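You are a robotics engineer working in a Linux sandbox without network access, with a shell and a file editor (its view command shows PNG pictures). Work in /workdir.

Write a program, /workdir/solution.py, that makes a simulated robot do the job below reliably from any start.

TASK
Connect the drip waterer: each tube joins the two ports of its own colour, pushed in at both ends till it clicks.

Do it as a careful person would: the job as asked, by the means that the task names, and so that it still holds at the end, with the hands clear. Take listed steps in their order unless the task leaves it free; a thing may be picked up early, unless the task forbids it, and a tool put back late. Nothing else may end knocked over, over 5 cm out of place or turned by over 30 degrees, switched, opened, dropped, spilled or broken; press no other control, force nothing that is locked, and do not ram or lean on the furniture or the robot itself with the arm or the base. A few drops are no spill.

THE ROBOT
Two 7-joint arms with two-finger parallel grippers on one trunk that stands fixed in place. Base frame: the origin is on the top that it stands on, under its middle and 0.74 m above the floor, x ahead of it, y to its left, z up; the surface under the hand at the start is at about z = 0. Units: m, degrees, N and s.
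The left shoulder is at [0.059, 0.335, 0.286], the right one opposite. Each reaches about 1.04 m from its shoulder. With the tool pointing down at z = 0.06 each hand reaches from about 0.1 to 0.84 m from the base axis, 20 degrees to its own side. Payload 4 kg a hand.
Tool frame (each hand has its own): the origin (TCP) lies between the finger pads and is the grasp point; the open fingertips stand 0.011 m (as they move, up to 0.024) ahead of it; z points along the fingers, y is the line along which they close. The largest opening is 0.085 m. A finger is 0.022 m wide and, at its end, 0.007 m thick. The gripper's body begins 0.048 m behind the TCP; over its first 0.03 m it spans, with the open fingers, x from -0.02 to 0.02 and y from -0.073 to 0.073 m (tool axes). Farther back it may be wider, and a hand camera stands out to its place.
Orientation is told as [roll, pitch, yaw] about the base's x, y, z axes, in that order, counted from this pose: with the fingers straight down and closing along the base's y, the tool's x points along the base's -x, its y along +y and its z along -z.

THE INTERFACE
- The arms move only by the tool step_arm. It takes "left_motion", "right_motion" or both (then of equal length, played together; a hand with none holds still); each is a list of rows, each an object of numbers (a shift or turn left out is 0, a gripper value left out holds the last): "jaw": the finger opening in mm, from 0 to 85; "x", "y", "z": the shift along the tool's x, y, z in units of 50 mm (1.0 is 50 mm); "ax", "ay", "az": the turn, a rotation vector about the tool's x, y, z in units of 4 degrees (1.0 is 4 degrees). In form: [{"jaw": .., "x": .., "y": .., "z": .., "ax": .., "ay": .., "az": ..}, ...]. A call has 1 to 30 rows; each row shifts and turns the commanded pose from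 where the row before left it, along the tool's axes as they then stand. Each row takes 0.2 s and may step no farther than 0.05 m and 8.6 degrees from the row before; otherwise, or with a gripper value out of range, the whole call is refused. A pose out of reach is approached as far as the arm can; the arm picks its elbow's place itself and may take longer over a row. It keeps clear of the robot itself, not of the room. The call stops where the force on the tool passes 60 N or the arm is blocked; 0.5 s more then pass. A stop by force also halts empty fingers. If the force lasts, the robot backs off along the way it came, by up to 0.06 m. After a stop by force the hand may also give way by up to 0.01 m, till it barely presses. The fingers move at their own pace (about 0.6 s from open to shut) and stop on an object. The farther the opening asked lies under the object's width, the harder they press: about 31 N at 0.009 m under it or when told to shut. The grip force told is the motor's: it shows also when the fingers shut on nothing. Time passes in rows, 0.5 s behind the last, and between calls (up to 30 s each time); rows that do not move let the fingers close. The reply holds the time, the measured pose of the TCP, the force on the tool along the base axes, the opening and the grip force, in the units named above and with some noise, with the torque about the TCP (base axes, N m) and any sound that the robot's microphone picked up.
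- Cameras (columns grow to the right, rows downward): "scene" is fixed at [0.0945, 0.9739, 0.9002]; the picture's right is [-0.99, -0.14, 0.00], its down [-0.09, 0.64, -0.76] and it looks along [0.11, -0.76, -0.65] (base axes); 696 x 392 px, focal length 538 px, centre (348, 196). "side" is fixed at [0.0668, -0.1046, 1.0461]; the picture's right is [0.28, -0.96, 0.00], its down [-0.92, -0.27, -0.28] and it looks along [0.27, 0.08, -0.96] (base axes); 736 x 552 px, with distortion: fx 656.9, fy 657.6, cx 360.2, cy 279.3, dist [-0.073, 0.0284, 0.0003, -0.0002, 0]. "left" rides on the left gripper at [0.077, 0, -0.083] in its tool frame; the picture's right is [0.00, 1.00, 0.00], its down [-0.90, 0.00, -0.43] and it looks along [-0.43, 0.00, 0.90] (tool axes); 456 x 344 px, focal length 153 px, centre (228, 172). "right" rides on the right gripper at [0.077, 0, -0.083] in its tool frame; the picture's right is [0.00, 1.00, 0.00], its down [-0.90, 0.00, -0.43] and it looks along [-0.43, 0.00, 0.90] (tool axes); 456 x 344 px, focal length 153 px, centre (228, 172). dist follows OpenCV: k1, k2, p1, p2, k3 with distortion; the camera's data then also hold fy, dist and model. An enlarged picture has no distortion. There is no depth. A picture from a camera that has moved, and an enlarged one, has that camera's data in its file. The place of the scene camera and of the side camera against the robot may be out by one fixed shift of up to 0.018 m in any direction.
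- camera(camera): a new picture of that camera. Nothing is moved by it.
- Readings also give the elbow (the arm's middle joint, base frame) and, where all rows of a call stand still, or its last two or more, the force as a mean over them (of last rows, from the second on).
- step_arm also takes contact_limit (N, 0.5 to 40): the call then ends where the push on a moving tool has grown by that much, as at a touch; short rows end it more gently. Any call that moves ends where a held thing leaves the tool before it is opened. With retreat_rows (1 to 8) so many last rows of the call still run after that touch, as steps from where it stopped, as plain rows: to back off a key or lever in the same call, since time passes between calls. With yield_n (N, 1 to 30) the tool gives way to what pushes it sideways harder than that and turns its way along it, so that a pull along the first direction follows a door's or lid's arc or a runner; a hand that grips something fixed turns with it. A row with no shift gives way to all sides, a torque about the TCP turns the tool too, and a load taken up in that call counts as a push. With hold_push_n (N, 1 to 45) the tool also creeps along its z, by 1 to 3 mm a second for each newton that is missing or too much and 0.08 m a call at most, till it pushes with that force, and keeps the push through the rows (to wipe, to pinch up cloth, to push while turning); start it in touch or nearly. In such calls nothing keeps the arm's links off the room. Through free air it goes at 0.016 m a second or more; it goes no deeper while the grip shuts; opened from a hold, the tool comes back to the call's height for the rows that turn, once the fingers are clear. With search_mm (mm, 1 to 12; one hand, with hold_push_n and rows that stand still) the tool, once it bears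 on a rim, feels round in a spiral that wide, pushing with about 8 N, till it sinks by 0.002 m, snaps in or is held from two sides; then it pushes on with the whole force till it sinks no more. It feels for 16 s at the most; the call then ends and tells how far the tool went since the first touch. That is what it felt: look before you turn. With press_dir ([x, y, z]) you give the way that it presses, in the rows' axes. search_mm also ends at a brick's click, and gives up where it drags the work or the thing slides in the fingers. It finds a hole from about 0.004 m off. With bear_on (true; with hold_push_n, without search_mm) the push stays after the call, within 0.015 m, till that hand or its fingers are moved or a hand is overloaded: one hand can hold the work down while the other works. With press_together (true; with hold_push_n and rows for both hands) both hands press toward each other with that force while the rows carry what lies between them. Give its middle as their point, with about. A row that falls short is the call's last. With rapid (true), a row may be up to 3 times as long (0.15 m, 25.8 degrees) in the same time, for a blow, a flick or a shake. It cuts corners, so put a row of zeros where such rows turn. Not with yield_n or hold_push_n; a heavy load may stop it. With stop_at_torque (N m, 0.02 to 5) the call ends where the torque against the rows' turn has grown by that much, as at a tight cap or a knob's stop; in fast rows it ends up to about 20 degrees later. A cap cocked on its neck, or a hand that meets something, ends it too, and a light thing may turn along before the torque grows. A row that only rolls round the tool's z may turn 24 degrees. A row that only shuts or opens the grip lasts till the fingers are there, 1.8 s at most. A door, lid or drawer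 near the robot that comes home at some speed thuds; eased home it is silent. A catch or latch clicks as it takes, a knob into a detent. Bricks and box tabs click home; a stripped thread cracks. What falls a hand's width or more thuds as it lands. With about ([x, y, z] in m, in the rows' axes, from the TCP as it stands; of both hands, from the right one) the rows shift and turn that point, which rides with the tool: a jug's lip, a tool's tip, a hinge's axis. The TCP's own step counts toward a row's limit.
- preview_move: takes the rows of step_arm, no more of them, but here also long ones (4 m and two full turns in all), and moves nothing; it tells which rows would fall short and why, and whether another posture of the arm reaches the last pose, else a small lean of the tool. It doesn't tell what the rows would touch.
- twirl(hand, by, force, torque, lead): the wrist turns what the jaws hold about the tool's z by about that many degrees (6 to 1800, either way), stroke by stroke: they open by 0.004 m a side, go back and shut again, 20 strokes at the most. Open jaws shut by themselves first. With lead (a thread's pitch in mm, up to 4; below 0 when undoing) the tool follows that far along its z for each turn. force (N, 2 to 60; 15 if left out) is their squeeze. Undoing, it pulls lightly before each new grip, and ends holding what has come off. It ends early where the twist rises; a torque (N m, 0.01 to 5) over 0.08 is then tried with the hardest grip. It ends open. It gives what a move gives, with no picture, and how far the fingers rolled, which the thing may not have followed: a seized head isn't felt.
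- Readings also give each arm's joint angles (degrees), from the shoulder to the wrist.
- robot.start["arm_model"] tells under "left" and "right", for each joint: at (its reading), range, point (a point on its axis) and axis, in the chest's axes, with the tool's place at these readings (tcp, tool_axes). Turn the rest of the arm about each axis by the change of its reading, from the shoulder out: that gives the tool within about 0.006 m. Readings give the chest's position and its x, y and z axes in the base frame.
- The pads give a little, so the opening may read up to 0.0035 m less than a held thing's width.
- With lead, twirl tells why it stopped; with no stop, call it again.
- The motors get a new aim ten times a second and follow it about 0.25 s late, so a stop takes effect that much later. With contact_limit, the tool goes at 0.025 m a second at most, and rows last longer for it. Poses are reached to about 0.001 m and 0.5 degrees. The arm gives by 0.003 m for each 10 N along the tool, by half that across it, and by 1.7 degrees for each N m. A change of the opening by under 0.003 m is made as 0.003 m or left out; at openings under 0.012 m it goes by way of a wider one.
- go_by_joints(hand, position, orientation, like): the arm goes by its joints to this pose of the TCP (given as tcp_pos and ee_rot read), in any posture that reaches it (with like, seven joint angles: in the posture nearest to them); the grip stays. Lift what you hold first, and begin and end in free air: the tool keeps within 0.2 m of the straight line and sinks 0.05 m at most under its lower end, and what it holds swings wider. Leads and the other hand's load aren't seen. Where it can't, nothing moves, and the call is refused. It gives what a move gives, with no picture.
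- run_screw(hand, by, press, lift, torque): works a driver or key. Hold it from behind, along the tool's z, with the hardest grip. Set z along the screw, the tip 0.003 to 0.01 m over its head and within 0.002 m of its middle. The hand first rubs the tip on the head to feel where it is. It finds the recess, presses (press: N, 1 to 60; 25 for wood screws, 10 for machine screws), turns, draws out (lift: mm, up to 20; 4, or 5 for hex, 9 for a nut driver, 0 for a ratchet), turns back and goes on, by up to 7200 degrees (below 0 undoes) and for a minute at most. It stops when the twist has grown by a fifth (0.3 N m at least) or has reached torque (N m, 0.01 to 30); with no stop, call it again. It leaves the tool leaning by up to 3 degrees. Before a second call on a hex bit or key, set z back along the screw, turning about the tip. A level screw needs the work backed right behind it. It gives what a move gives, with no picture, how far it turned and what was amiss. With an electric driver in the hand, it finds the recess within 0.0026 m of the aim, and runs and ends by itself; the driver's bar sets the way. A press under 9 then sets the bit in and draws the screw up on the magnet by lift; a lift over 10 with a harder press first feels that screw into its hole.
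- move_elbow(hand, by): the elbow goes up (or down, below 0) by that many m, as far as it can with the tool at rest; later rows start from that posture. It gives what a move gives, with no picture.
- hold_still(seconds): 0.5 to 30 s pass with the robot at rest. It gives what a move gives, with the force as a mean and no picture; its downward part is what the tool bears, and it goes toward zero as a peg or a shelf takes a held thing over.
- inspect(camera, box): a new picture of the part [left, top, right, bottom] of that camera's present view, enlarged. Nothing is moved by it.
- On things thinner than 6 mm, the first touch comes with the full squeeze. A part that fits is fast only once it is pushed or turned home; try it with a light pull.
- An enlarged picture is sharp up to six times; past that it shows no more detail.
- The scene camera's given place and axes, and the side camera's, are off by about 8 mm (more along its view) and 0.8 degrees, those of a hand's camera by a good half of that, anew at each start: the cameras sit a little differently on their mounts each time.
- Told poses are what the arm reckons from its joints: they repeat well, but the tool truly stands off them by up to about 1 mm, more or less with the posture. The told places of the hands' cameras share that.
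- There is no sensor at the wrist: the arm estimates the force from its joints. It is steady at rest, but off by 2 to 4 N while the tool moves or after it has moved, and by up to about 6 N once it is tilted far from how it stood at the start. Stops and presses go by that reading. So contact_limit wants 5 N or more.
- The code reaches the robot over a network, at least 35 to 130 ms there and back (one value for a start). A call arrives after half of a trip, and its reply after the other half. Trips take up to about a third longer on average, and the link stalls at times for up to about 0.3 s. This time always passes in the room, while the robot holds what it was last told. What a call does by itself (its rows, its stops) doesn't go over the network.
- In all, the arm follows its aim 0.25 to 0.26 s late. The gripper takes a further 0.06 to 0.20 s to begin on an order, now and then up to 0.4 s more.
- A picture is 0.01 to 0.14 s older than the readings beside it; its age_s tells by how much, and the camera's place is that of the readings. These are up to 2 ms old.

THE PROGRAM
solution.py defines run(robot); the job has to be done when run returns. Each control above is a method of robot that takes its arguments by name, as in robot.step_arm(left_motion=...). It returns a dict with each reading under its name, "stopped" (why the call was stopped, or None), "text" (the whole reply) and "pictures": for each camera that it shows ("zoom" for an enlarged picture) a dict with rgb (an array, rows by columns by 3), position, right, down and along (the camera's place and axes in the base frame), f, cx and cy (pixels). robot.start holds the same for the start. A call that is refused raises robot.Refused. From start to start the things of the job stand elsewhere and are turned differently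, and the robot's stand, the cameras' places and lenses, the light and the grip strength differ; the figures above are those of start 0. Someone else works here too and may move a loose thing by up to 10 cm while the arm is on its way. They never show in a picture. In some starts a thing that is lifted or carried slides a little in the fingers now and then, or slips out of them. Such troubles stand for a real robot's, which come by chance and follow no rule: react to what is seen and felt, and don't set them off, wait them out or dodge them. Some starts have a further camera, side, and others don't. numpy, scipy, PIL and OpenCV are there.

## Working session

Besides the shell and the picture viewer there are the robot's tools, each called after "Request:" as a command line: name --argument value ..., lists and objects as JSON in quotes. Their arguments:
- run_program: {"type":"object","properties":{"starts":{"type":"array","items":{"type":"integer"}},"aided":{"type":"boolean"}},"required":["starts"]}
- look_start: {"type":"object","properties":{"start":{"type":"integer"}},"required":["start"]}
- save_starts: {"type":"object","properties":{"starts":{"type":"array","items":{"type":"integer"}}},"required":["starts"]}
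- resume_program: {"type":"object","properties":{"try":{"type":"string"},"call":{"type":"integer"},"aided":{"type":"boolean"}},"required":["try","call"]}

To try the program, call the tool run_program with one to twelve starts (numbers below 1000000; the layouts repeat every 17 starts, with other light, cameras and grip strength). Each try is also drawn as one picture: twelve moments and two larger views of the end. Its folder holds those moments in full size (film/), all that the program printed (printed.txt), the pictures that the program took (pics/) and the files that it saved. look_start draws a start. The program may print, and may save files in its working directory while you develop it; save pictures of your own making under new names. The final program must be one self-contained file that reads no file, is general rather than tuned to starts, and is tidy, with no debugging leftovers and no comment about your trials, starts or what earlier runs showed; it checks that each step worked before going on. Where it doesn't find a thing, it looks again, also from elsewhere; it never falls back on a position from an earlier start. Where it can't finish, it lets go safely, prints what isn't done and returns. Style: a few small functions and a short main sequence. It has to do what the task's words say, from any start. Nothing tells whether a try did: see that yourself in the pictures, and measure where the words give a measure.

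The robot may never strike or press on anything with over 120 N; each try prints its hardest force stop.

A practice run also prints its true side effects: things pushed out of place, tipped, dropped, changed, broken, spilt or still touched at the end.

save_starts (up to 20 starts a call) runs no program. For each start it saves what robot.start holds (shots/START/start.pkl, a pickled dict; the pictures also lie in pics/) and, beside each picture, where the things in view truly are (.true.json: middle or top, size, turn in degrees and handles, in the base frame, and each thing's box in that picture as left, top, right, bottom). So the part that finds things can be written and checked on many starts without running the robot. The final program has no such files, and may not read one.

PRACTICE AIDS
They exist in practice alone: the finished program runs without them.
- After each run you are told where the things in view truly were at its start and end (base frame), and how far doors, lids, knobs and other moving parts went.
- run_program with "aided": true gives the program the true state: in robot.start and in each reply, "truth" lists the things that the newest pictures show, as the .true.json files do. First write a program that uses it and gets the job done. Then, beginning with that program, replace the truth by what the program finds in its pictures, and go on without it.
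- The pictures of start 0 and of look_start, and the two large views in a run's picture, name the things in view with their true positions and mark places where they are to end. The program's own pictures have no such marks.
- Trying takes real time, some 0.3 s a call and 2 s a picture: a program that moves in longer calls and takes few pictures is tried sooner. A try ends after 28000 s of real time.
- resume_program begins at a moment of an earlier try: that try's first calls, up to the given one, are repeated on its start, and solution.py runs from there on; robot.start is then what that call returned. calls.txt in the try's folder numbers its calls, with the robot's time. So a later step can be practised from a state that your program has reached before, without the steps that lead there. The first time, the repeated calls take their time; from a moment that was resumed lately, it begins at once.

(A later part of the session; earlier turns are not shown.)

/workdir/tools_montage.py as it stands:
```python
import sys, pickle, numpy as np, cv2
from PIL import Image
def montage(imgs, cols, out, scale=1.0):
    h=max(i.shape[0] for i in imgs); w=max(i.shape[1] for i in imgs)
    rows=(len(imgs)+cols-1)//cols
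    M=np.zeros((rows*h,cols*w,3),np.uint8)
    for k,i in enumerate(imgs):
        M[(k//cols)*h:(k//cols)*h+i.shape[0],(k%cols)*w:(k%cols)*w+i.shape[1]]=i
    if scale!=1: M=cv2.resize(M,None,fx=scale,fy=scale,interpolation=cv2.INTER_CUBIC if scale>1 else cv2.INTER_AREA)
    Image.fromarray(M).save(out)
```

View /workdir/tmp/side_c.png

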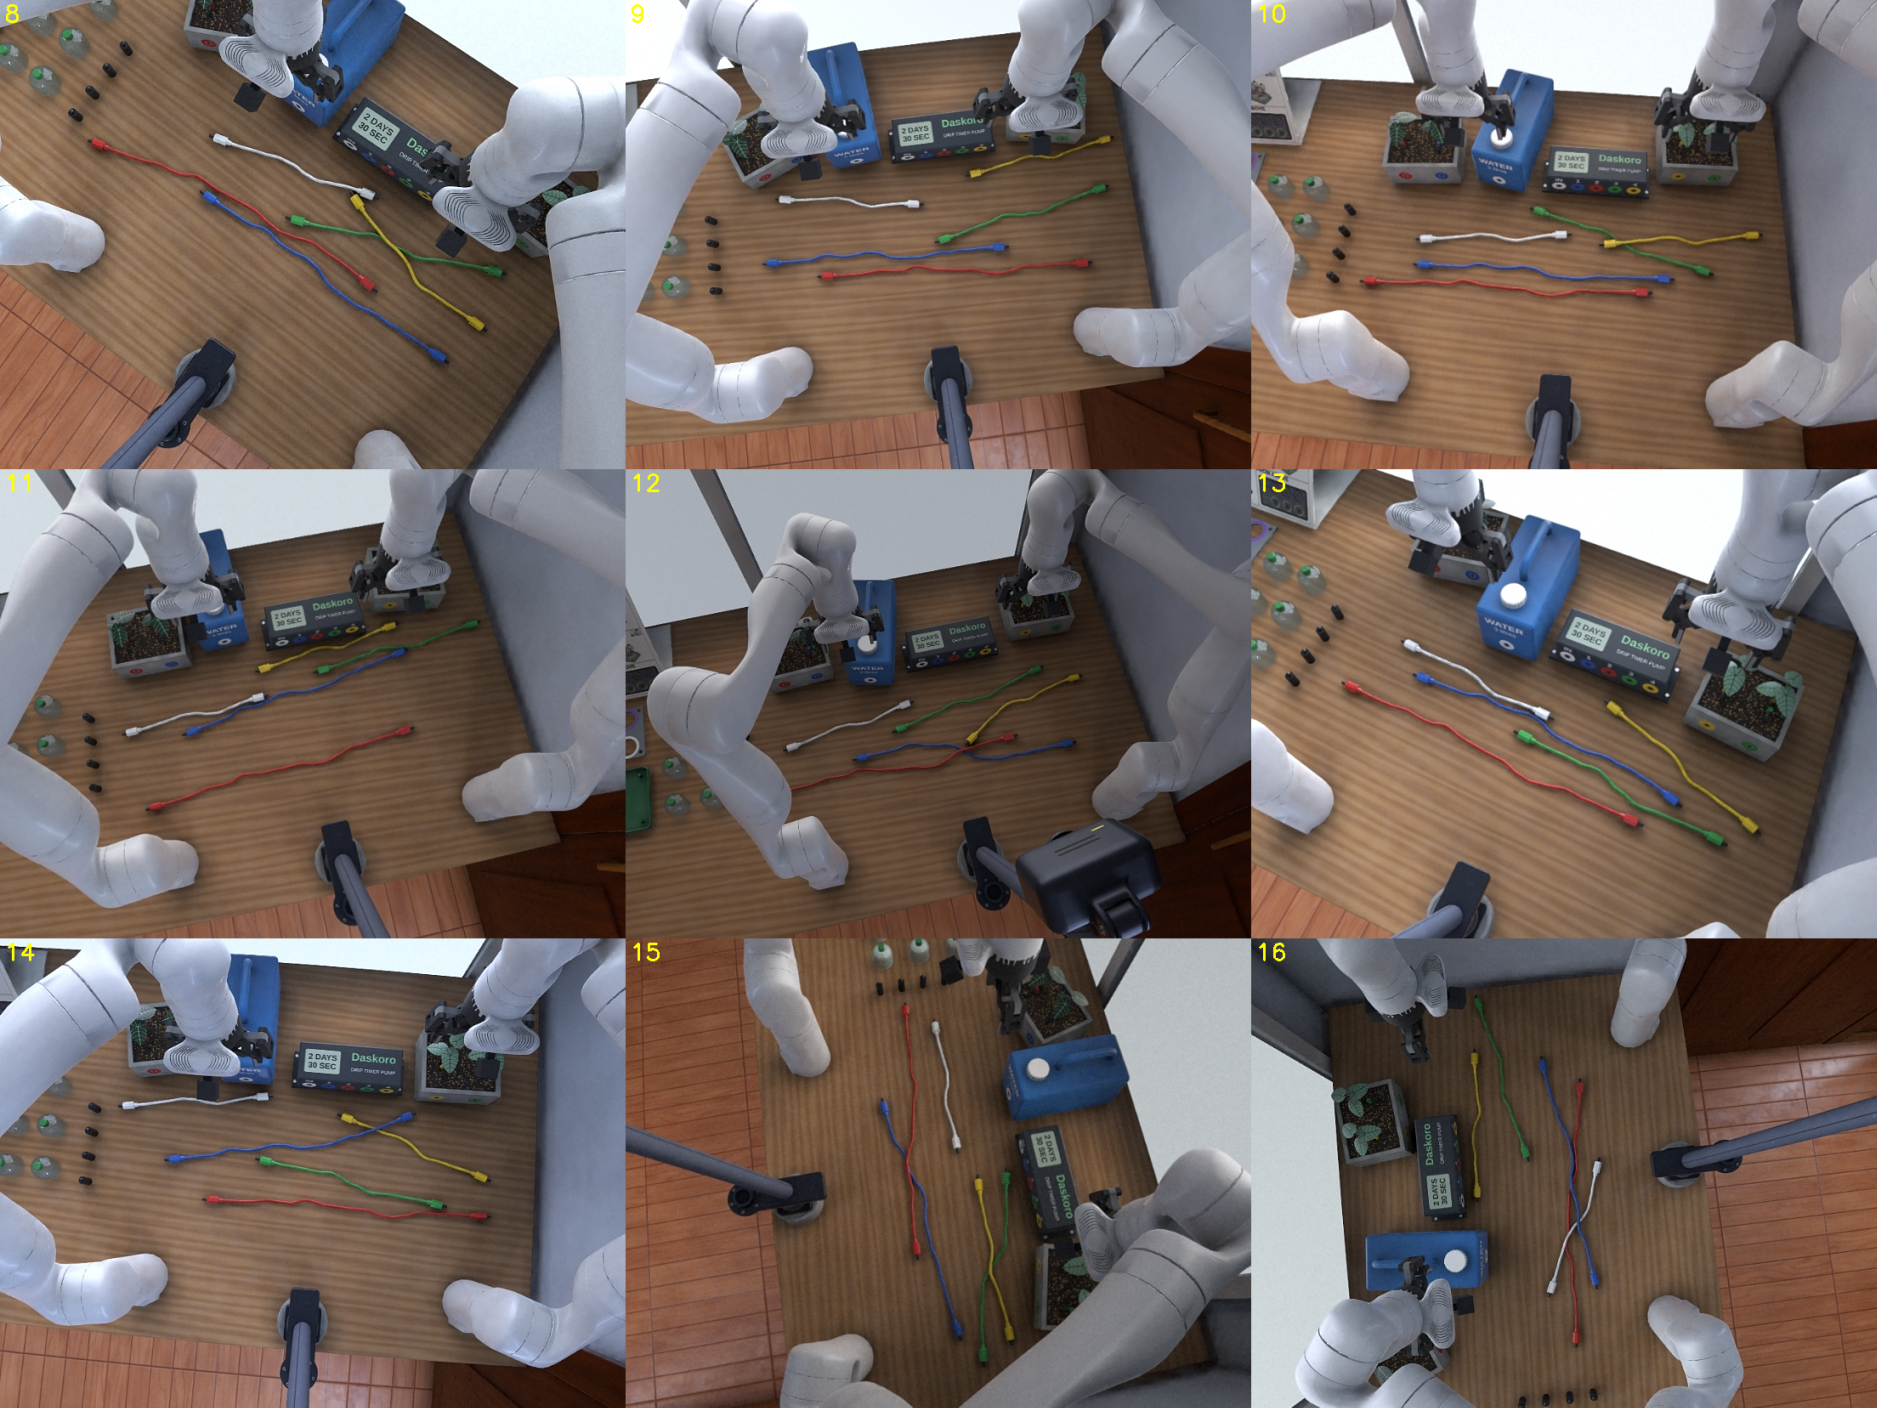

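View /workdir/tmp/scene_a.png

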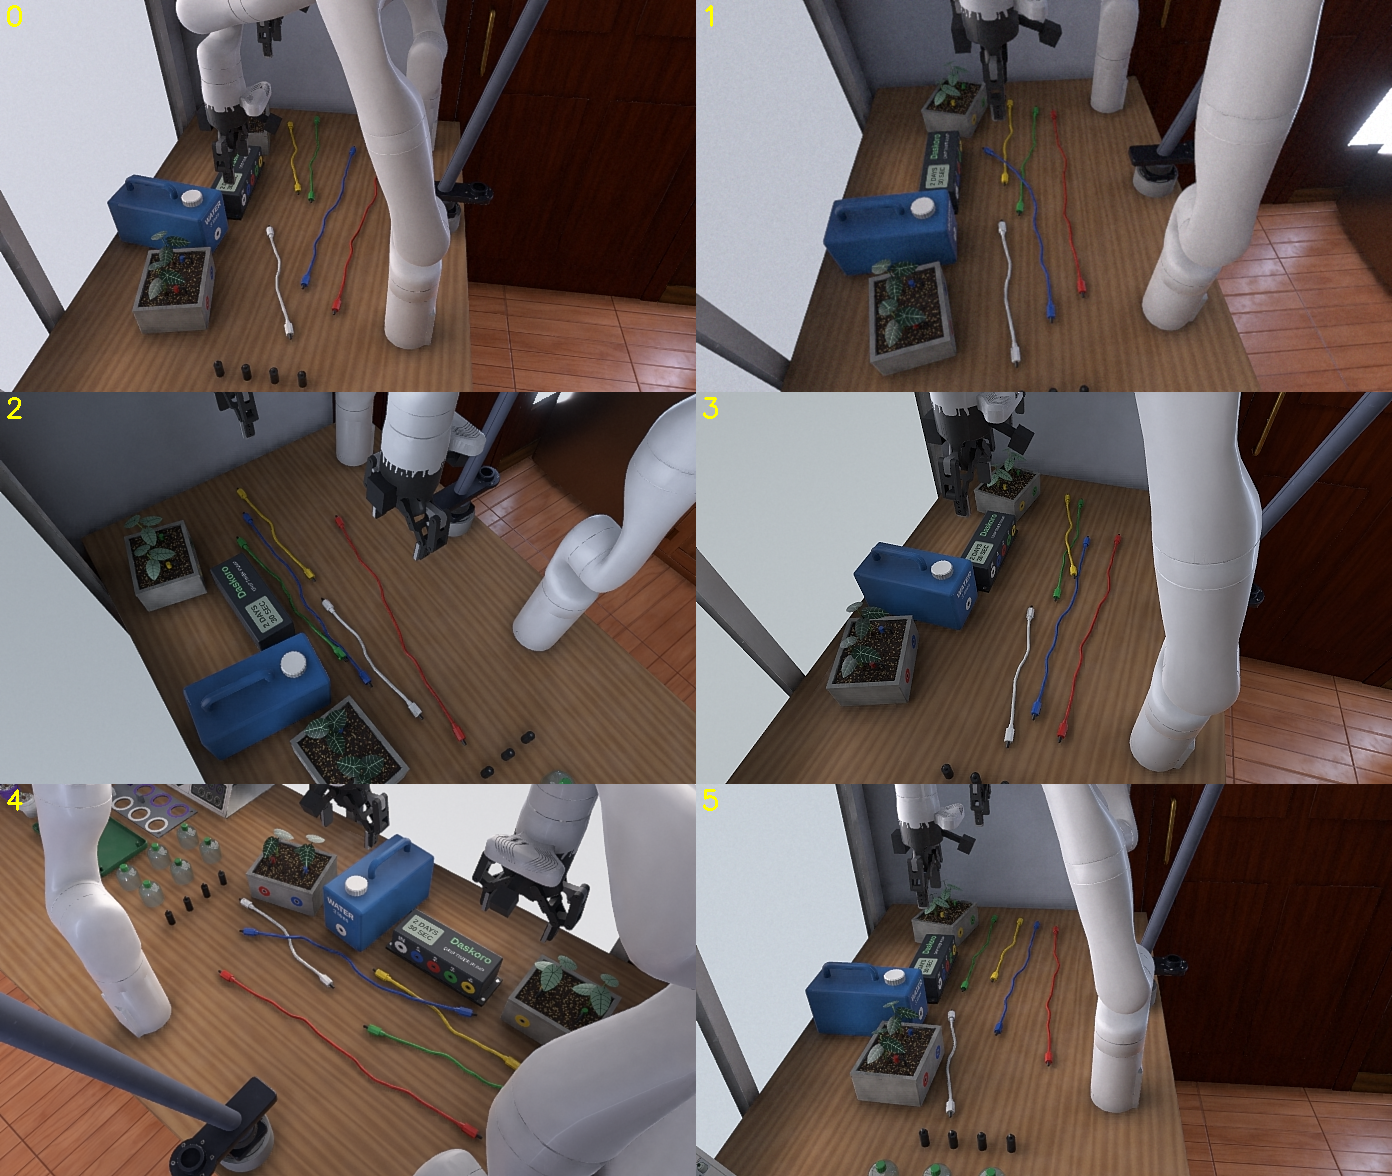

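```bash
cd /workdir; cat > lib0.py <<'E'
import numpy as np, time, pickle
from scipy.spatial.transform import Rotation as Rot
R0 = np.diag([-1.0, 1.0, -1.0])
def rot(yaw, tilt, roll=0):
    return Rot.from_euler('xyz', [roll, -tilt, yaw], degrees=True).as_matrix() @ R0
def pose(r, h):
    return np.array(r[h+'_tcp_pos']), Rot.from_euler('xyz', r[h+'_ee_rot'], degrees=True).as_matrix() @ R0
def rows_to(p, R, p1, R1, step=0.045, turn=8.0, jaw=None, n=1):
    rv = Rot.from_matrix(R.T @ R1).as_rotvec()
    n = max(n, int(np.ceil(max(np.linalg.norm(p1-p)/step, np.degrees(np.linalg.norm(rv))/turn))))
    out = []
    for i in range(n):
        Ri = R @ Rot.from_rotvec(rv*i/n).as_matrix()
        d = Ri.T @ (p1-p)/n/0.05
        a = np.degrees(rv)/n/4
        row = dict(zip(('x','y','z','ax','ay','az'), map(float, (*d, *a))))
        if jaw is not None: row['jaw'] = jaw
        out.append(row)
    return out
class B:
    def __init__(s, robot):
        s.robot = robot; s.r = robot.start
    def show(s, h, tag=''):
        r = s.r
        print(tag, 't', r['time'], h, r[h+'_tcp_pos'], r[h+'_ee_rot'], 'F', r[h+'_force'], 'op', r[h+'_opening'], r[h+'_grasp_force'], 'q', r[h+'_joint angles'], 'stop', r['stopped'])
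    def go(s, h, p1, R1=None, jaw=None, step=0.045, turn=8.0, n=1, **kw):
        p, R = pose(s.r, h)
        if R1 is None: R1 = R
        rows = rows_to(p, R, np.array(p1, float), R1, step, turn, jaw, n)
        for i in range(0, len(rows), 30):
            t = time.time()
            s.r = s.robot.step_arm(**{h+'_motion': rows[i:i+30]}, **kw)
        s.show(h, 'go %.1fs' % (time.time()-t))
        return s.r
E
cat lib0.py > solution.py; cat >> solution.py <<'E'
def run(robot):
    b = B(robot)
    out = {}
    r = b.go('left', [0.3, 0.25, 0.3], rot(0, 0))
    print(r['text']); print(list(r), list(r['pictures']))
    r = b.go('right', [0.3, -0.3, 0.3], rot(0, 0))
    r = b.go('left', [0.36, 0.0, 0.12], rot(0, 30))
    r = b.go('left', [0.40, -0.03, 0.06], rot(0, 30), jaw=50)
    t=time.time(); r = robot.camera(camera='left'); print(time.time()-t, r['text'], list(r['pictures'])); out['a']=r
    t=time.time(); r = robot.inspect(camera='left', box=[152, 130, 304, 245]); print(time.time()-t, r['text'], {k:(v if k!='rgb' else v.shape) for k,v in r['pictures']['zoom'].items()}); out['b']=r
    t=time.time(); r = robot.inspect(camera='left', box=[0, 0, 456, 344]); print(time.time()-t, {k:(v if k!='rgb' else v.shape) for k,v in r['pictures']['zoom'].items()})
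    t=time.time(); r = robot.inspect(camera='left', box=[200, 150, 276, 226]); print(time.time()-t, {k:(v if k!='rgb' else v.shape) for k,v in r['pictures']['zoom'].items()})
    r = b.go('left', [0.39, 0.10, 0.1], rot(20, 0), jaw=50)
    r = b.go('left', [0.398, 0.099, 0.04], rot(20, 0), jaw=50)
    r = robot.inspect(camera='left', box=[170, 150, 290, 240])
    r = b.go('left', [0.3, 0.2, 0.2], rot(90, 30), jaw=15)
    r = robot.inspect(camera='left', box=[152, 160, 304, 275])
    r = robot.camera(camera='side')
    r = robot.camera(camera='scene')
    print({k: v for k, v in r.items() if k not in ('pictures','text')})
E
```

```text
(no output)
```

Request:
run_program --starts '[0]' --aided true

```text
start 0: the program ran to its end; ended at 13 s after 15 calls; force stops 0; side effects: none; picture: runs/002_start0/film.png
truly, at the start (base frame, m): red tube middle [0.183, 0.018, 0.003]; red coupler middle [0.209, 0.297, 0.007], turned -7.0 degrees; red coupler middle [0.157, -0.26, 0.007], turned -8.0 degrees; blue tube middle [0.265, -0.01, 0.003]; blue coupler middle [0.286, 0.239, 0.007], turned -7.0 degrees; blue coupler middle [0.244, -0.258, 0.007], turned -7.0 degrees; green tube middle [0.349, -0.223, 0.004]; green coupler middle [0.324, -0.04, 0.007], turned 6.0 degrees; green coupler middle [0.375, -0.406, 0.007], turned 6.0 degrees; yellow tube middle [0.407, -0.216, 0.004]; yellow coupler middle [0.365, -0.068, 0.007], turned 15.0 degrees; yellow coupler middle [0.449, -0.365, 0.007], turned 15.0 degrees; white tube middle [0.346, 0.233, 0.004]; white coupler middle [0.293, 0.368, 0.007], turned 20.0 degrees; white coupler middle [0.398, 0.099, 0.007], turned 20.0 degrees; black velvet planter middle [0.537, 0.32, 0.077], turned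 -78.0 degrees
truly, at the end (base frame, m): red tube middle [0.183, 0.018, 0.003]; red coupler middle [0.209, 0.297, 0.007], turned -7.0 degrees; red coupler middle [0.157, -0.26, 0.007], turned -8.0 degrees; blue tube middle [0.265, -0.01, 0.003]; blue coupler middle [0.286, 0.239, 0.007], turned -7.0 degrees; blue coupler middle [0.244, -0.258, 0.007], turned -7.0 degrees; green tube middle [0.349, -0.223, 0.004]; green coupler middle [0.324, -0.04, 0.007], turned 6.0 degrees; green coupler middle [0.375, -0.406, 0.007], turned 6.0 degrees; yellow tube middle [0.407, -0.216, 0.004]; yellow coupler middle [0.365, -0.068, 0.007], turned 15.0 degrees; yellow coupler middle [0.449, -0.365, 0.007], turned 15.0 degrees; white tube middle [0.346, 0.233, 0.004]; white coupler middle [0.293, 0.368, 0.007], turned 20.0 degrees; white coupler middle [0.398, 0.099, 0.007], turned 20.0 degrees; black velvet planter middle [0.537, 0.32, 0.077], turned -78.0 degrees
, 'taken': '', 'truth': [{'name': 'red tube', 'centre': [0.183, 0.018, 0.003], 'corners': [[0.158, -0.24, 0.007], [0.158, -0.24, 0.007], [0.207, 0.277, 0.007], [0.207, 0.277, 0.007]], 'top_z': 0.007}, {'name': 'red coupler', 'centre': [0.209, 0.297, 0.007], 'size': [0.015, 0.015, 0.043], 'yaw': -7.0, 'tilt': 90, 'foot_top_z': [0.0, 0.015]}, {'name': 'red coupler', 'centre': [0.157, -0.26, 0.007], 'size': [0.015, 0.015, 0.043], 'yaw': -8.0, 'tilt': 90, 'foot_top_z': [0.0, 0.015]}, {'name': 'blue tube', 'centre': [0.265, -0.01, 0.003], 'corners': [[0.246, -0.239, 0.007], [0.246, -0.239, 0.007], [0.284, 0.22, 0.007], [0.284, 0.22, 0.007]], 'top_z': 0.007}, {'name': 'blue coupler', 'centre': [0.286, 0.239, 0.007], 'size': [0.015, 0.015, 0.043], 'yaw': -7.0, 'tilt': 90, 'foot_top_z': [0.0, 0.015]}, {'name': 'blue coupler',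 'centre': [0.244, -0.258, 0.007], 'size': [0.015, 0.015, 0.043], 'yaw': -7.0, 'tilt': 90, 'foot_top_z': [0.0, 0.015]}, {'name': 'green tube', 'centre': [0.349, -0.223, 0.004], 'corners': [[0.327, -0.06, 0.007], [0.372, -0.387, 0.007], [0.372, -0.387, 0.007], [0.327, -0.06, 0.007]], 'top_z': 0.007}, {'name': 'green coupler', 'centre': [0.324, -0.04, 0.007], 'size': [0.015, 0.015, 0.043], 'yaw': 6.0, 'tilt': 90, 'foot_top_z': [0.0, 0.015]}, {'name': 'green coupler', 'centre': [0.375, -0.406, 0.007], 'size': [0.015, 0.015, 0.043], 'yaw': 6.0, 'tilt': 90, 'foot_top_z': [0.0, 0.015]}, {'name': 'yellow tube', 'centre': [0.407, -0.216, 0.004], 'corners': [[0.37, -0.086, 0.007], [0.444, -0.346, 0.007], [0.444, -0.346, 0.007], [0.37, -0.086, 0.007]], 'top_z': 0.007}, {'name': 'yellow coupler', 'centre': [0.365, -0.068, 0.007], 'size': [0.015, 0.015, 0.043], 'yaw': 15.0, 'tilt': 90, 'foot_top_z': [0.0, 0.015]}, {'name': 'yellow coupler', 'centre': [0.449, -0.365, 0.007], 'size': [0.015, 0.015, 0.043], 'yaw': 15.0, 'tilt': 90, 'foot_top_z': [0.0, 0.015]}, {'name': 'white tube', 'centre': [0.346, 0.233, 0.004], 'corners': [[0.3, 0.35, 0.007], [0.391, 0.117, 0.007], [0.391, 0.117, 0.007], [0.3, 0.35, 0.007]], 'top_z': 0.007}, {'name': 'white coupler', 'centre': [0.293, 0.368, 0.007], 'size': [0.015, 0.015, 0.043], 'yaw': 20.0, 'tilt': 90, 'foot_top_z': [0.0, 0.015]}, {'name': 'white coupler', 'centre': [0.398, 0.099, 0.007], 'size': [0.015, 0.015, 0.043], 'yaw': 20.0, 'tilt': 90, 'foot_top_z': [0.0, 0.015]}, {'name': 'black velvet planter', 'centre': [0.537, 0.32, 0.077], 'size': [0.16, 0.13, 0.153], 'yaw': -78.0, 'tilt': 0, 'foot_top_z': [0.0, 0.153]}]}
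```

```bash
cd /workdir; ls -R runs/002_start0 | head -60; cut -c1-420 runs/002_start0/printed.txt; cat runs/002_start0/calls.txt | cut -c1-200
```

```text
runs/002_start0:
calls.txt
film
film.png
pics
printed.txt
solution.py

runs/002_start0/film:
00_0s.png
01_0s.png
02_6s.png
03_6s.png
04_6s.png
05_12s.png
06_12s.png
07_13s.png
08_13s.png
09_13s.png
10_13s.png
11_13s.png

runs/002_start0/pics:
000_left.json
000_left.png
000_right.json
000_right.png
000_scene.json
000_scene.png
000_side.json
000_side.png
006_left.json
006_left.png
007_zoom.json
007_zoom.png
008_zoom.json
008_zoom.png
009_zoom.json
009_zoom.png
012_zoom.json
012_zoom.png
015_zoom.json
015_zoom.png
016_side.json
016_side.png
017_scene.json
017_scene.png
go 0.6s t 1.2 left [0.2998, 0.2497, 0.2998] [-0.1, -0.3, 0.1] F [1.7, 1.6, 1.3] op 0.0851 0.0 q [-16.5, -6.9, -30.0, 113.3, -3.7, 72.4, 167.7] stop None
time: 1.2
left_tcp_pos: [0.2998, 0.2497, 0.2998]
left_ee_rot: [-0.1, -0.3, 0.1]
left_force: [1.7, 1.6, 1.3]
left_torque: [-0.11, 0.01, -0.14]
left_opening: 0.0851
left_grasp_force: 0.0
left_joint angles: [-16.5, -6.9, -30.0, 113.3, -3.7, 72.4, 167.7]
left_elbow: [0.0071, 0.321, 0.703]
right_tcp_pos: [0.4269, -0.1708, 0.3568]
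right_ee_rot: [0.0, 0.0, 0.0]
right_force: [-0.1, -0.1, 0.1]
right_torque: [0.02, 0.03, -0.04]
right_opening: 0.0851
right_grasp_force: 0.0
right_joint angles: [-10.1, 17.0, -45.8, 82.6, 12.1, 85.5, 144.6]
right_elbow: [0.1748, -0.3579, 0.69]
left joints allow a turn about the tool's z of: [10.0, -360.0]
chest position: [0.0, 0.0001, 0.286]
chest axes: [[1.0, 0.0, 0.0], [0.0, 1.0, 0.0], [0.0, 0.0, 1.0]]
['stopped', 'text', 'time', 'left_tcp_pos', 'left_ee_rot', 'left_force', 'left_torque', 'left_opening', 'left_grasp_force', 'left_joint angles', 'left_elbow', 'right_tcp_pos', 'right_ee_rot', 'right_force', 'right_torque', 'right_opening', 'right_grasp_force', 'right_joint angles', 'right_elbow', "left joints allow a turn about the tool's z of", 'chest position', 'chest axes', 'truth', 'pictures'] []
go 1.0s t 3.4 right [0.2999, -0.2999, 0.2995] [0.1, -0.1, 0.0] F [1.1, 1.9, -0.9] op 0.0851 0.1 q [-4.0, -7.9, -9.1, 115.1, -1.4, 72.6, 175.4] stop None
go 1.4s t 6.0 left [0.3595, 0.0009, 0.1206] [-0.1, -29.8, 0.3] F [0.7, 0.7, -0.5] op 0.0851 0.0 q [66.4, 27.9, 0.6, 120.8, 58.1, 31.9, 63.2] stop None
go 0.8s t 7.0 left [0.4006, -0.0294, 0.0591] [0.1, -30.2, -0.2] F [0.6, 1.6, 1.3] op 0.0503 0.1 q [66.3, 39.6, 5.2, 114.9, 66.3, 25.5, 56.5] stop None
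0.5558629035949707 taken ['left']
0.46222829818725586 2.99 times; it has an f, cx and cy of its own {'position': array([ 0.2916, -0.0293,  0.0915]), 'right': array([0.0048, 1.    , 0.0015]), 'down': array([ 0.563 , -0.0039,  0.8264]), 'along': array([ 0.8264, -0.0032, -0.563 ]), 'f': 458.1, 'cx': 228.0, 'cy': 125.6, 'age_s': 0.041, 'rgb': (344, 456, 3)}
0.4098775386810303 {'position': array([ 0.2916, -0.0294,  0.0916]), 'right': array([0.0052, 1.    , 0.0017]), 'down': array([ 0.5629, -0.0043,  0.8265]), 'along': array([ 0.8265, -0.0034, -0.5629]), 'f': 153.1, 'cx': 228.0, 'cy': 172.0, 'age_s': 0.031, 'rgb': (344, 456, 3)}
0.3220996856689453 {'position': array([ 0.2915, -0.0298,  0.0922]), 'right': array([5.7e-03, 1.0e+00, 5.0e-04]), 'down': array([ 0.5626, -0.0035,  0.8266]), 'along': array([ 0.8266, -0.0045, -0.5627]), 'f': 693.2, 'cx': 182.7, 'cy': 99.6, 'age_s': 0.034, 'rgb': (344, 456, 3)}
go 0.8s t 8.8 left [0.3896, 0.0992, 0.1008] [-0.1, -0.3, 19.7] F [0.8, 2.2, 0.0] op 0.0503 0.0 q [15.5, 32.1, -27.4, 111.4, 22.0, 41.4, 104.3] stop None
go 0.5s t 9.8 left [0.3983, 0.0989, 0.0402] [0.1, 0.3, 20.3] F [1.1, 0.9, 0.8] op 0.0503 0.0 q [18.0, 39.8, -23.1, 112.2, 26.6, 33.5, 100.8] stop None
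go 1.0s t 12.5 left [0.2998, 0.1999, 0.2003] [0.1, -30.0, 90.0] F [1.4, -0.6, 0.8] op 0.0152 0.0 q [49.7, 19.7, 0.1, 113.1, 19.8, 72.0, 30.1] stop None
{'stopped': None, 'taken': '', 'truth': [{'name': 'red tube', 'centre': [0.183, 0.018, 0.003], 'corners': [[0.158, -0.24, 0.007], [0.158, -0.24, 0.007], [0.207, 0.277, 0.007], [0.207, 0.277, 0.007]], 'top_z': 0.007}, {'name': 'red coupler', 'centre': [0.209, 0.297, 0.007], 'size': [0.015, 0.015, 0.043], 'yaw': -7.0, 'tilt': 90, 'foot_top_z': [0.0, 0.015]}, {'name': 'red coupler', 'centre': [0.157, -0.26, 0.007], 'siz
1 1.2 s step_arm
2 3.4 s step_arm
3 6.0 s step_arm
4 7.0 s step_arm
5 7.0 s camera
6 7.1 s inspect
7 7.2 s inspect
8 7.3 s inspect
9 8.8 s step_arm
10 9.8 s step_arm
11 9.9 s inspect
12 12.5 s step_arm
13 12.5 s inspect
14 12.6 s camera
15 12.7 s camera
```

```bash
cd /workdir; python3 -c "
from tools_montage import *
d='runs/002_start0/pics/'
L=lambda n: np.array(Image.open(d+n+'.png').convert('RGB'))
montage([L(n) for n in ['006_left','007_zoom','009_zoom','012_zoom','015_zoom','008_zoom']],3,'tmp/a.png',1.3)
montage([L(n) for n in ['016_side','017_scene']],2,'tmp/b.png')
"
```

```text
(no output)
```

View /workdir/tmp/a.png

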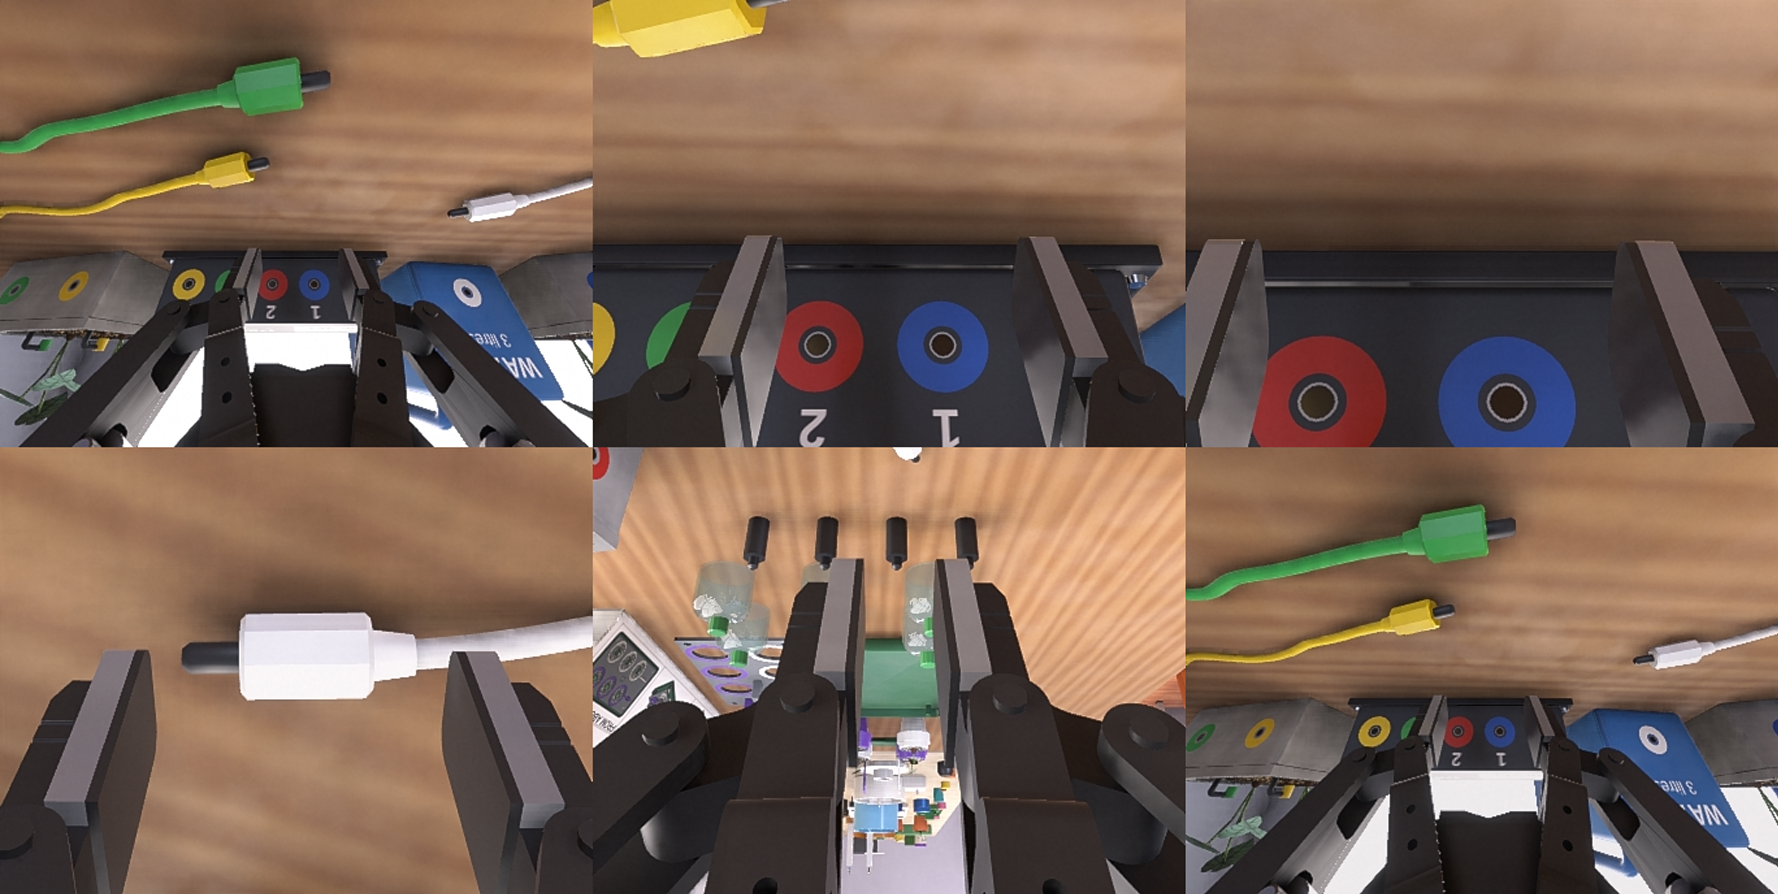

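View /workdir/tmp/b.png

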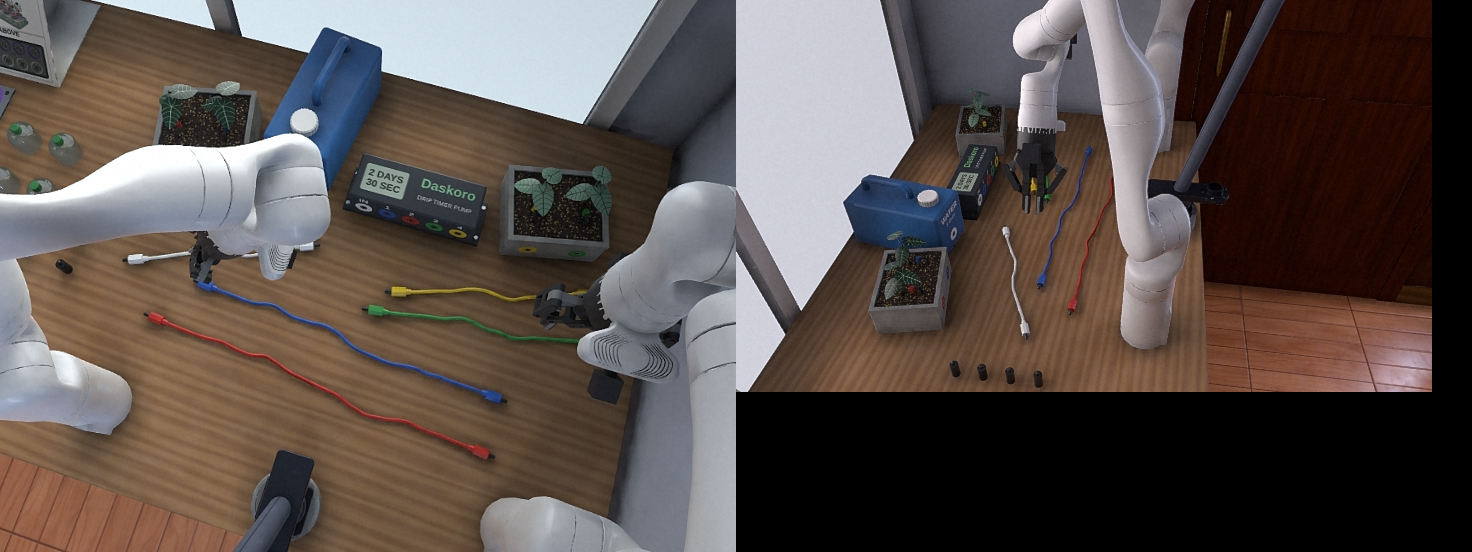

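```bash
cd /workdir; cat > tools_geo.py <<'E'
import numpy as np, cv2
def proj(p, P):
    d = np.asarray(P) - p['position']
    x, y, z = d @ p['right'], d @ p['down'], d @ p['along']
    x, y = x/z, y/z
    if 'dist' in p:
        k1,k2,p1,p2,k3 = p['dist']; r2 = x*x+y*y; g = 1+k1*r2+k2*r2*r2+k3*r2**3
        x, y = x*g+2*p1*x*y+p2*(r2+2*x*x), y*g+p1*(r2+2*y*y)+2*p2*x*y
    u = np.stack([p['cx']+p['f']*x, p['cy']+p.get('fy',p['f'])*y], -1)
    u[z<0] = -1000
    return u
def top(p, z=0, x=(0.8,-0.1), y=(0.65,-0.65), res=0.003):
    X, Y = np.meshgrid(np.arange(x[0],x[1],-res), np.arange(y[0],y[1],-res), indexing='ij')
    u = proj(p, np.stack([X,Y,np.full_like(X,z)],-1)).astype(np.float32)
    return cv2.remap(p['rgb'], u[...,0]-0.5, u[...,1]-0.5, cv2.INTER_LINEAR)
E
python3 -c "
from tools_montage import *
from tools_geo import *
S={s:pickle.load(open(f'shots/{s}/start.pkl','rb')) for s in range(17)}
L=[]
for s in range(16):
    i=top(S[s]['pictures']['side'])
    for y in (-0.5,0,0.5): c=int((0.65-y)/0.003); i[::4,c]=(255,255,0)
    for x in (0,0.2,0.4,0.6): c=int((0.8-x)/0.003); i[c,::4]=(255,255,0)
    cv2.putText(i,str(s),(5,25),0,0.9,(255,255,0),2); L.append(i)
montage(L,4,'tmp/a.png')
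"
```

```text
(no output)
```

View /workdir/tmp/a.png

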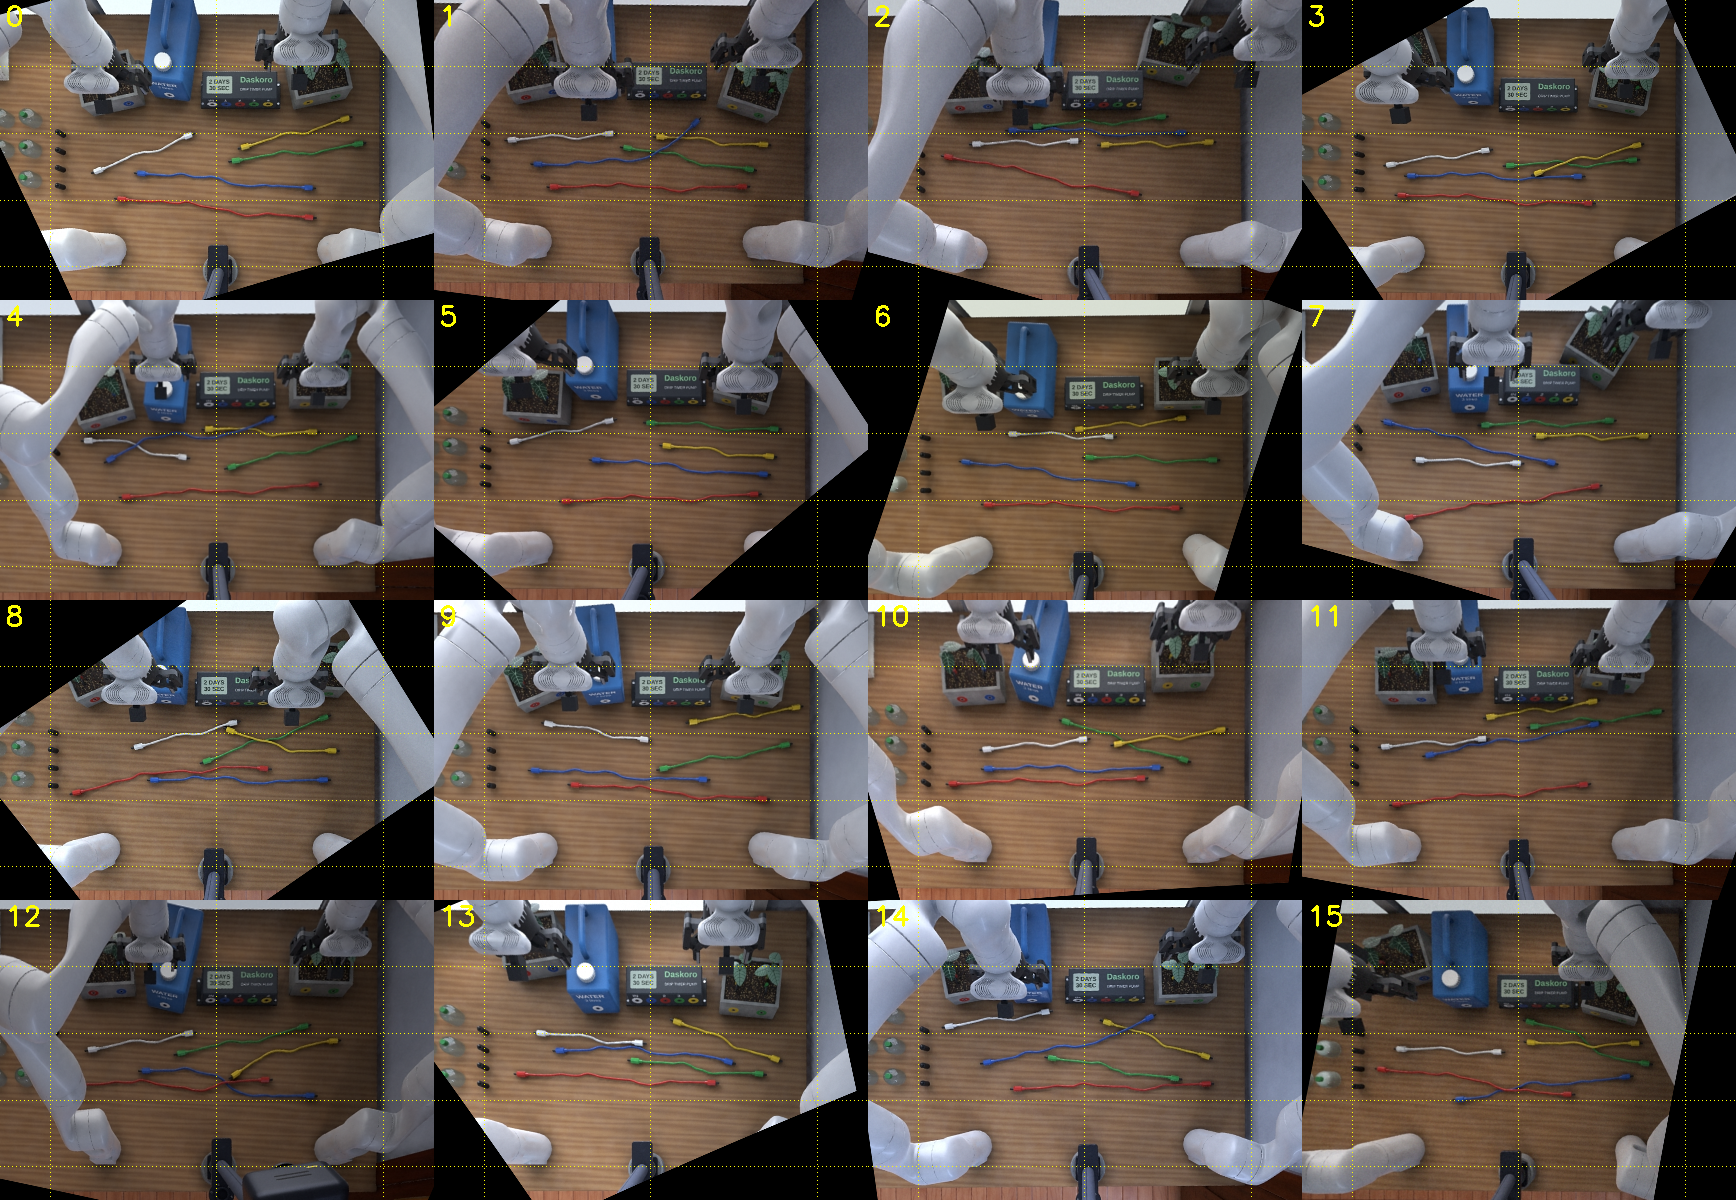

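```bash
cd /workdir; cat > tools_kin.py <<'E'
import numpy as np, pickle
from scipy.spatial.transform import Rotation as Rot
from scipy.optimize import least_squares
from lib0 import rot
S0 = pickle.load(open('/workdir/shots/0/start.pkl','rb'))
def fk(h, q, M=S0['arm_model'], chest=np.array([0,0,0.286])):
    m = M[h]; R = np.eye(3); t = np.zeros(3); pts=[]
    for i in range(7):
        p = np.array(m['point'][i]); pts.append(R@p+t+chest)
        Ri = Rot.from_rotvec(np.array(m['axis'][i])*np.radians(q[i]-m['at'][i])).as_matrix()
        t = t + R@(p-Ri@p); R = R@Ri
    return R@np.array(m['tcp'])+t+chest, R@np.array(m['tool_axes']).T, np.array(pts)
def ik(h, p, R, q0, ey=None):
    lo, hi = np.array(S0['arm_model'][h]['range']).T
    def f(q):
        P, Q, pts = fk(h, q)
        r = [*(P-p)*1000, *np.degrees(Rot.from_matrix(Q@R.T).as_rotvec())*3]
        r.append(0 if ey is None else (pts[3,1]-ey)*1000)
        return np.array(r)
    s = least_squares(f, q0)
    return s.x, np.abs(s.fun).max(), fk(h, s.x)[2]
if __name__=='__main__':
    np.set_printoptions(precision=2, suppress=True, linewidth=150)
    print(fk('left',[66.3, 39.6, 5.2, 114.9, 66.3, 25.5, 56.5])[:2])
    for p,yaw in [((0.47,-0.33,0.06),0),((0.47,-0.33,0.06),10),((0.45,-0.35,0.06),-20),((0.55,-0.28,0.06),-25),((0.46,-0.1,0.06),0),((0.46,0.02,0.06),0)]:
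        for ey in (-0.25,-0.3,-0.35,-0.4):
            q,e,pts = ik('right', np.array(p), rot(yaw,25), [-4,25,-9,105,-1,30,170], ey)
            print(p,yaw,ey,q.round(),round(e,2),pts[3],pts[5])
E
python3 tools_kin.py
```

```text
(array([ 0.4 , -0.03,  0.06]), array([[-0.86,  0.  ,  0.5 ],
       [ 0.  ,  1.  , -0.  ],
       [-0.5 ,  0.  , -0.86]]))
(0.47, -0.33, 0.06) 0 -0.25 [ 22.  33.  30. 138.  50. -20. 128.] 0.0 [ 0.28 -0.25  0.64] [ 0.34 -0.33  0.34]
(0.47, -0.33, 0.06) 0 -0.3 [  9.  31.  13. 138.  27. -15. 153.] 0.0 [ 0.27 -0.3   0.65] [ 0.34 -0.33  0.34]
(0.47, -0.33, 0.06) 0 -0.35 [ -4.  31.  -5. 137. -10. -13. 191.] 0.0 [ 0.27 -0.35  0.65] [ 0.34 -0.33  0.34]
(0.47, -0.33, 0.06) 0 -0.4 [-16.  33. -22. 137. -40. -18. 222.] 0.0 [ 0.28 -0.4   0.64] [ 0.34 -0.33  0.34]
(0.47, -0.33, 0.06) 10 -0.25 [  21.   34.   35.  138. -116.   28.  308.] 0.0 [ 0.29 -0.25  0.63] [ 0.34 -0.35  0.34]
(0.47, -0.33, 0.06) 10 -0.3 [  9.  31.  19. 137.  53. -20. 140.] 0.0 [ 0.28 -0.3   0.64] [ 0.34 -0.35  0.34]
(0.47, -0.33, 0.06) 10 -0.35 [ -4.  31.   1. 137.  30. -14. 164.] 0.0 [ 0.27 -0.35  0.65] [ 0.34 -0.35  0.34]
(0.47, -0.33, 0.06) 10 -0.4 [-17.  32. -16. 137. -10. -12. 205.] 0.0 [ 0.27 -0.4   0.64] [ 0.34 -0.35  0.34]
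(0.45, -0.35, 0.06) -20 -0.25 [ 23.  31.  24. 140.   8. -12. 147.] 0.0 [ 0.27 -0.25  0.64] [ 0.33 -0.31  0.34]
(0.45, -0.35, 0.06) -20 -0.3 [ 10.  30.   6. 140. -31. -14. 186.] 0.0 [ 0.27 -0.3   0.65] [ 0.33 -0.31  0.34]
(0.45, -0.35, 0.06) -20 -0.35 [ -4.  31. -12. 139. -53. -21. 209.] 0.0 [ 0.28 -0.35  0.65] [ 0.33 -0.31  0.34]
(0.45, -0.35, 0.06) -20 -0.4 [-16.  34. -28. 139. 116.  29.  41.] 0.0 [ 0.28 -0.4   0.64] [ 0.33 -0.31  0.34]
(0.55, -0.28, 0.06) -25 -0.25 [ 20.  37.   6. 118.  64.  14.  78.] 0.0 [ 0.3  -0.25  0.62] [ 0.43 -0.22  0.34]
(0.55, -0.28, 0.06) -25 -0.3 [  8.  37. -11. 118.  77.  23.  68.] 0.0 [ 0.31 -0.3   0.62] [ 0.43 -0.22  0.34]
(0.55, -0.28, 0.06) -25 -0.35 [ -3.  40. -26. 117.  83.  33.  64.] 0.0 [ 0.33 -0.35  0.61] [ 0.43 -0.22  0.34]
(0.55, -0.28, 0.06) -25 -0.4 [-12.  45. -41. 117.  88.  43.  63.] 0.0 [ 0.35 -0.4   0.59] [ 0.43 -0.22  0.34]
(0.46, -0.1, 0.06) 0 -0.25 [ 19.  39. -29. 123.  90.  34.  57.] 0.0 [ 0.31 -0.25  0.62] [ 0.33 -0.1   0.34]
(0.46, -0.1, 0.06) 0 -0.3 [  7.  46. -48. 123.  93.  48.  57.] 0.0 [ 0.36 -0.3   0.58] [ 0.33 -0.1   0.34]
(0.46, -0.1, 0.06) 0 -0.35 [ -2.  59. -67. 122.  97.  67.  59.] 0.0 [ 0.42 -0.35  0.51] [ 0.33 -0.1   0.34]
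(0.46, -0.1, 0.06) 0 -0.4 [ -8.  79. -90. 123. 104.  92.  65.] 5.09 [ 0.47 -0.4   0.37] [ 0.34 -0.11  0.34]
(0.46, 0.02, 0.06) 0 -0.25 [ 14.  66. -70. 106.  94.  77.  62.] 0.0 [ 0.43 -0.25  0.46] [0.33 0.02 0.34]
(0.46, 0.02, 0.06) 0 -0.3 [  7.  79. -87. 108. 103.  90.  66.] 10.77 [ 0.47 -0.29  0.37] [ 0.34 -0.01  0.34]
(0.46, 0.02, 0.06) 0 -0.35 [  1.  79. -88. 111. 104.  84.  68.] 24.82 [ 0.47 -0.33  0.37] [ 0.36 -0.04  0.35]
(0.46, 0.02, 0.06) 0 -0.4 [ -5.  80. -89. 115. 105.  78.  71.] 39.06 [ 0.47 -0.38  0.36] [ 0.37 -0.08  0.34]
```

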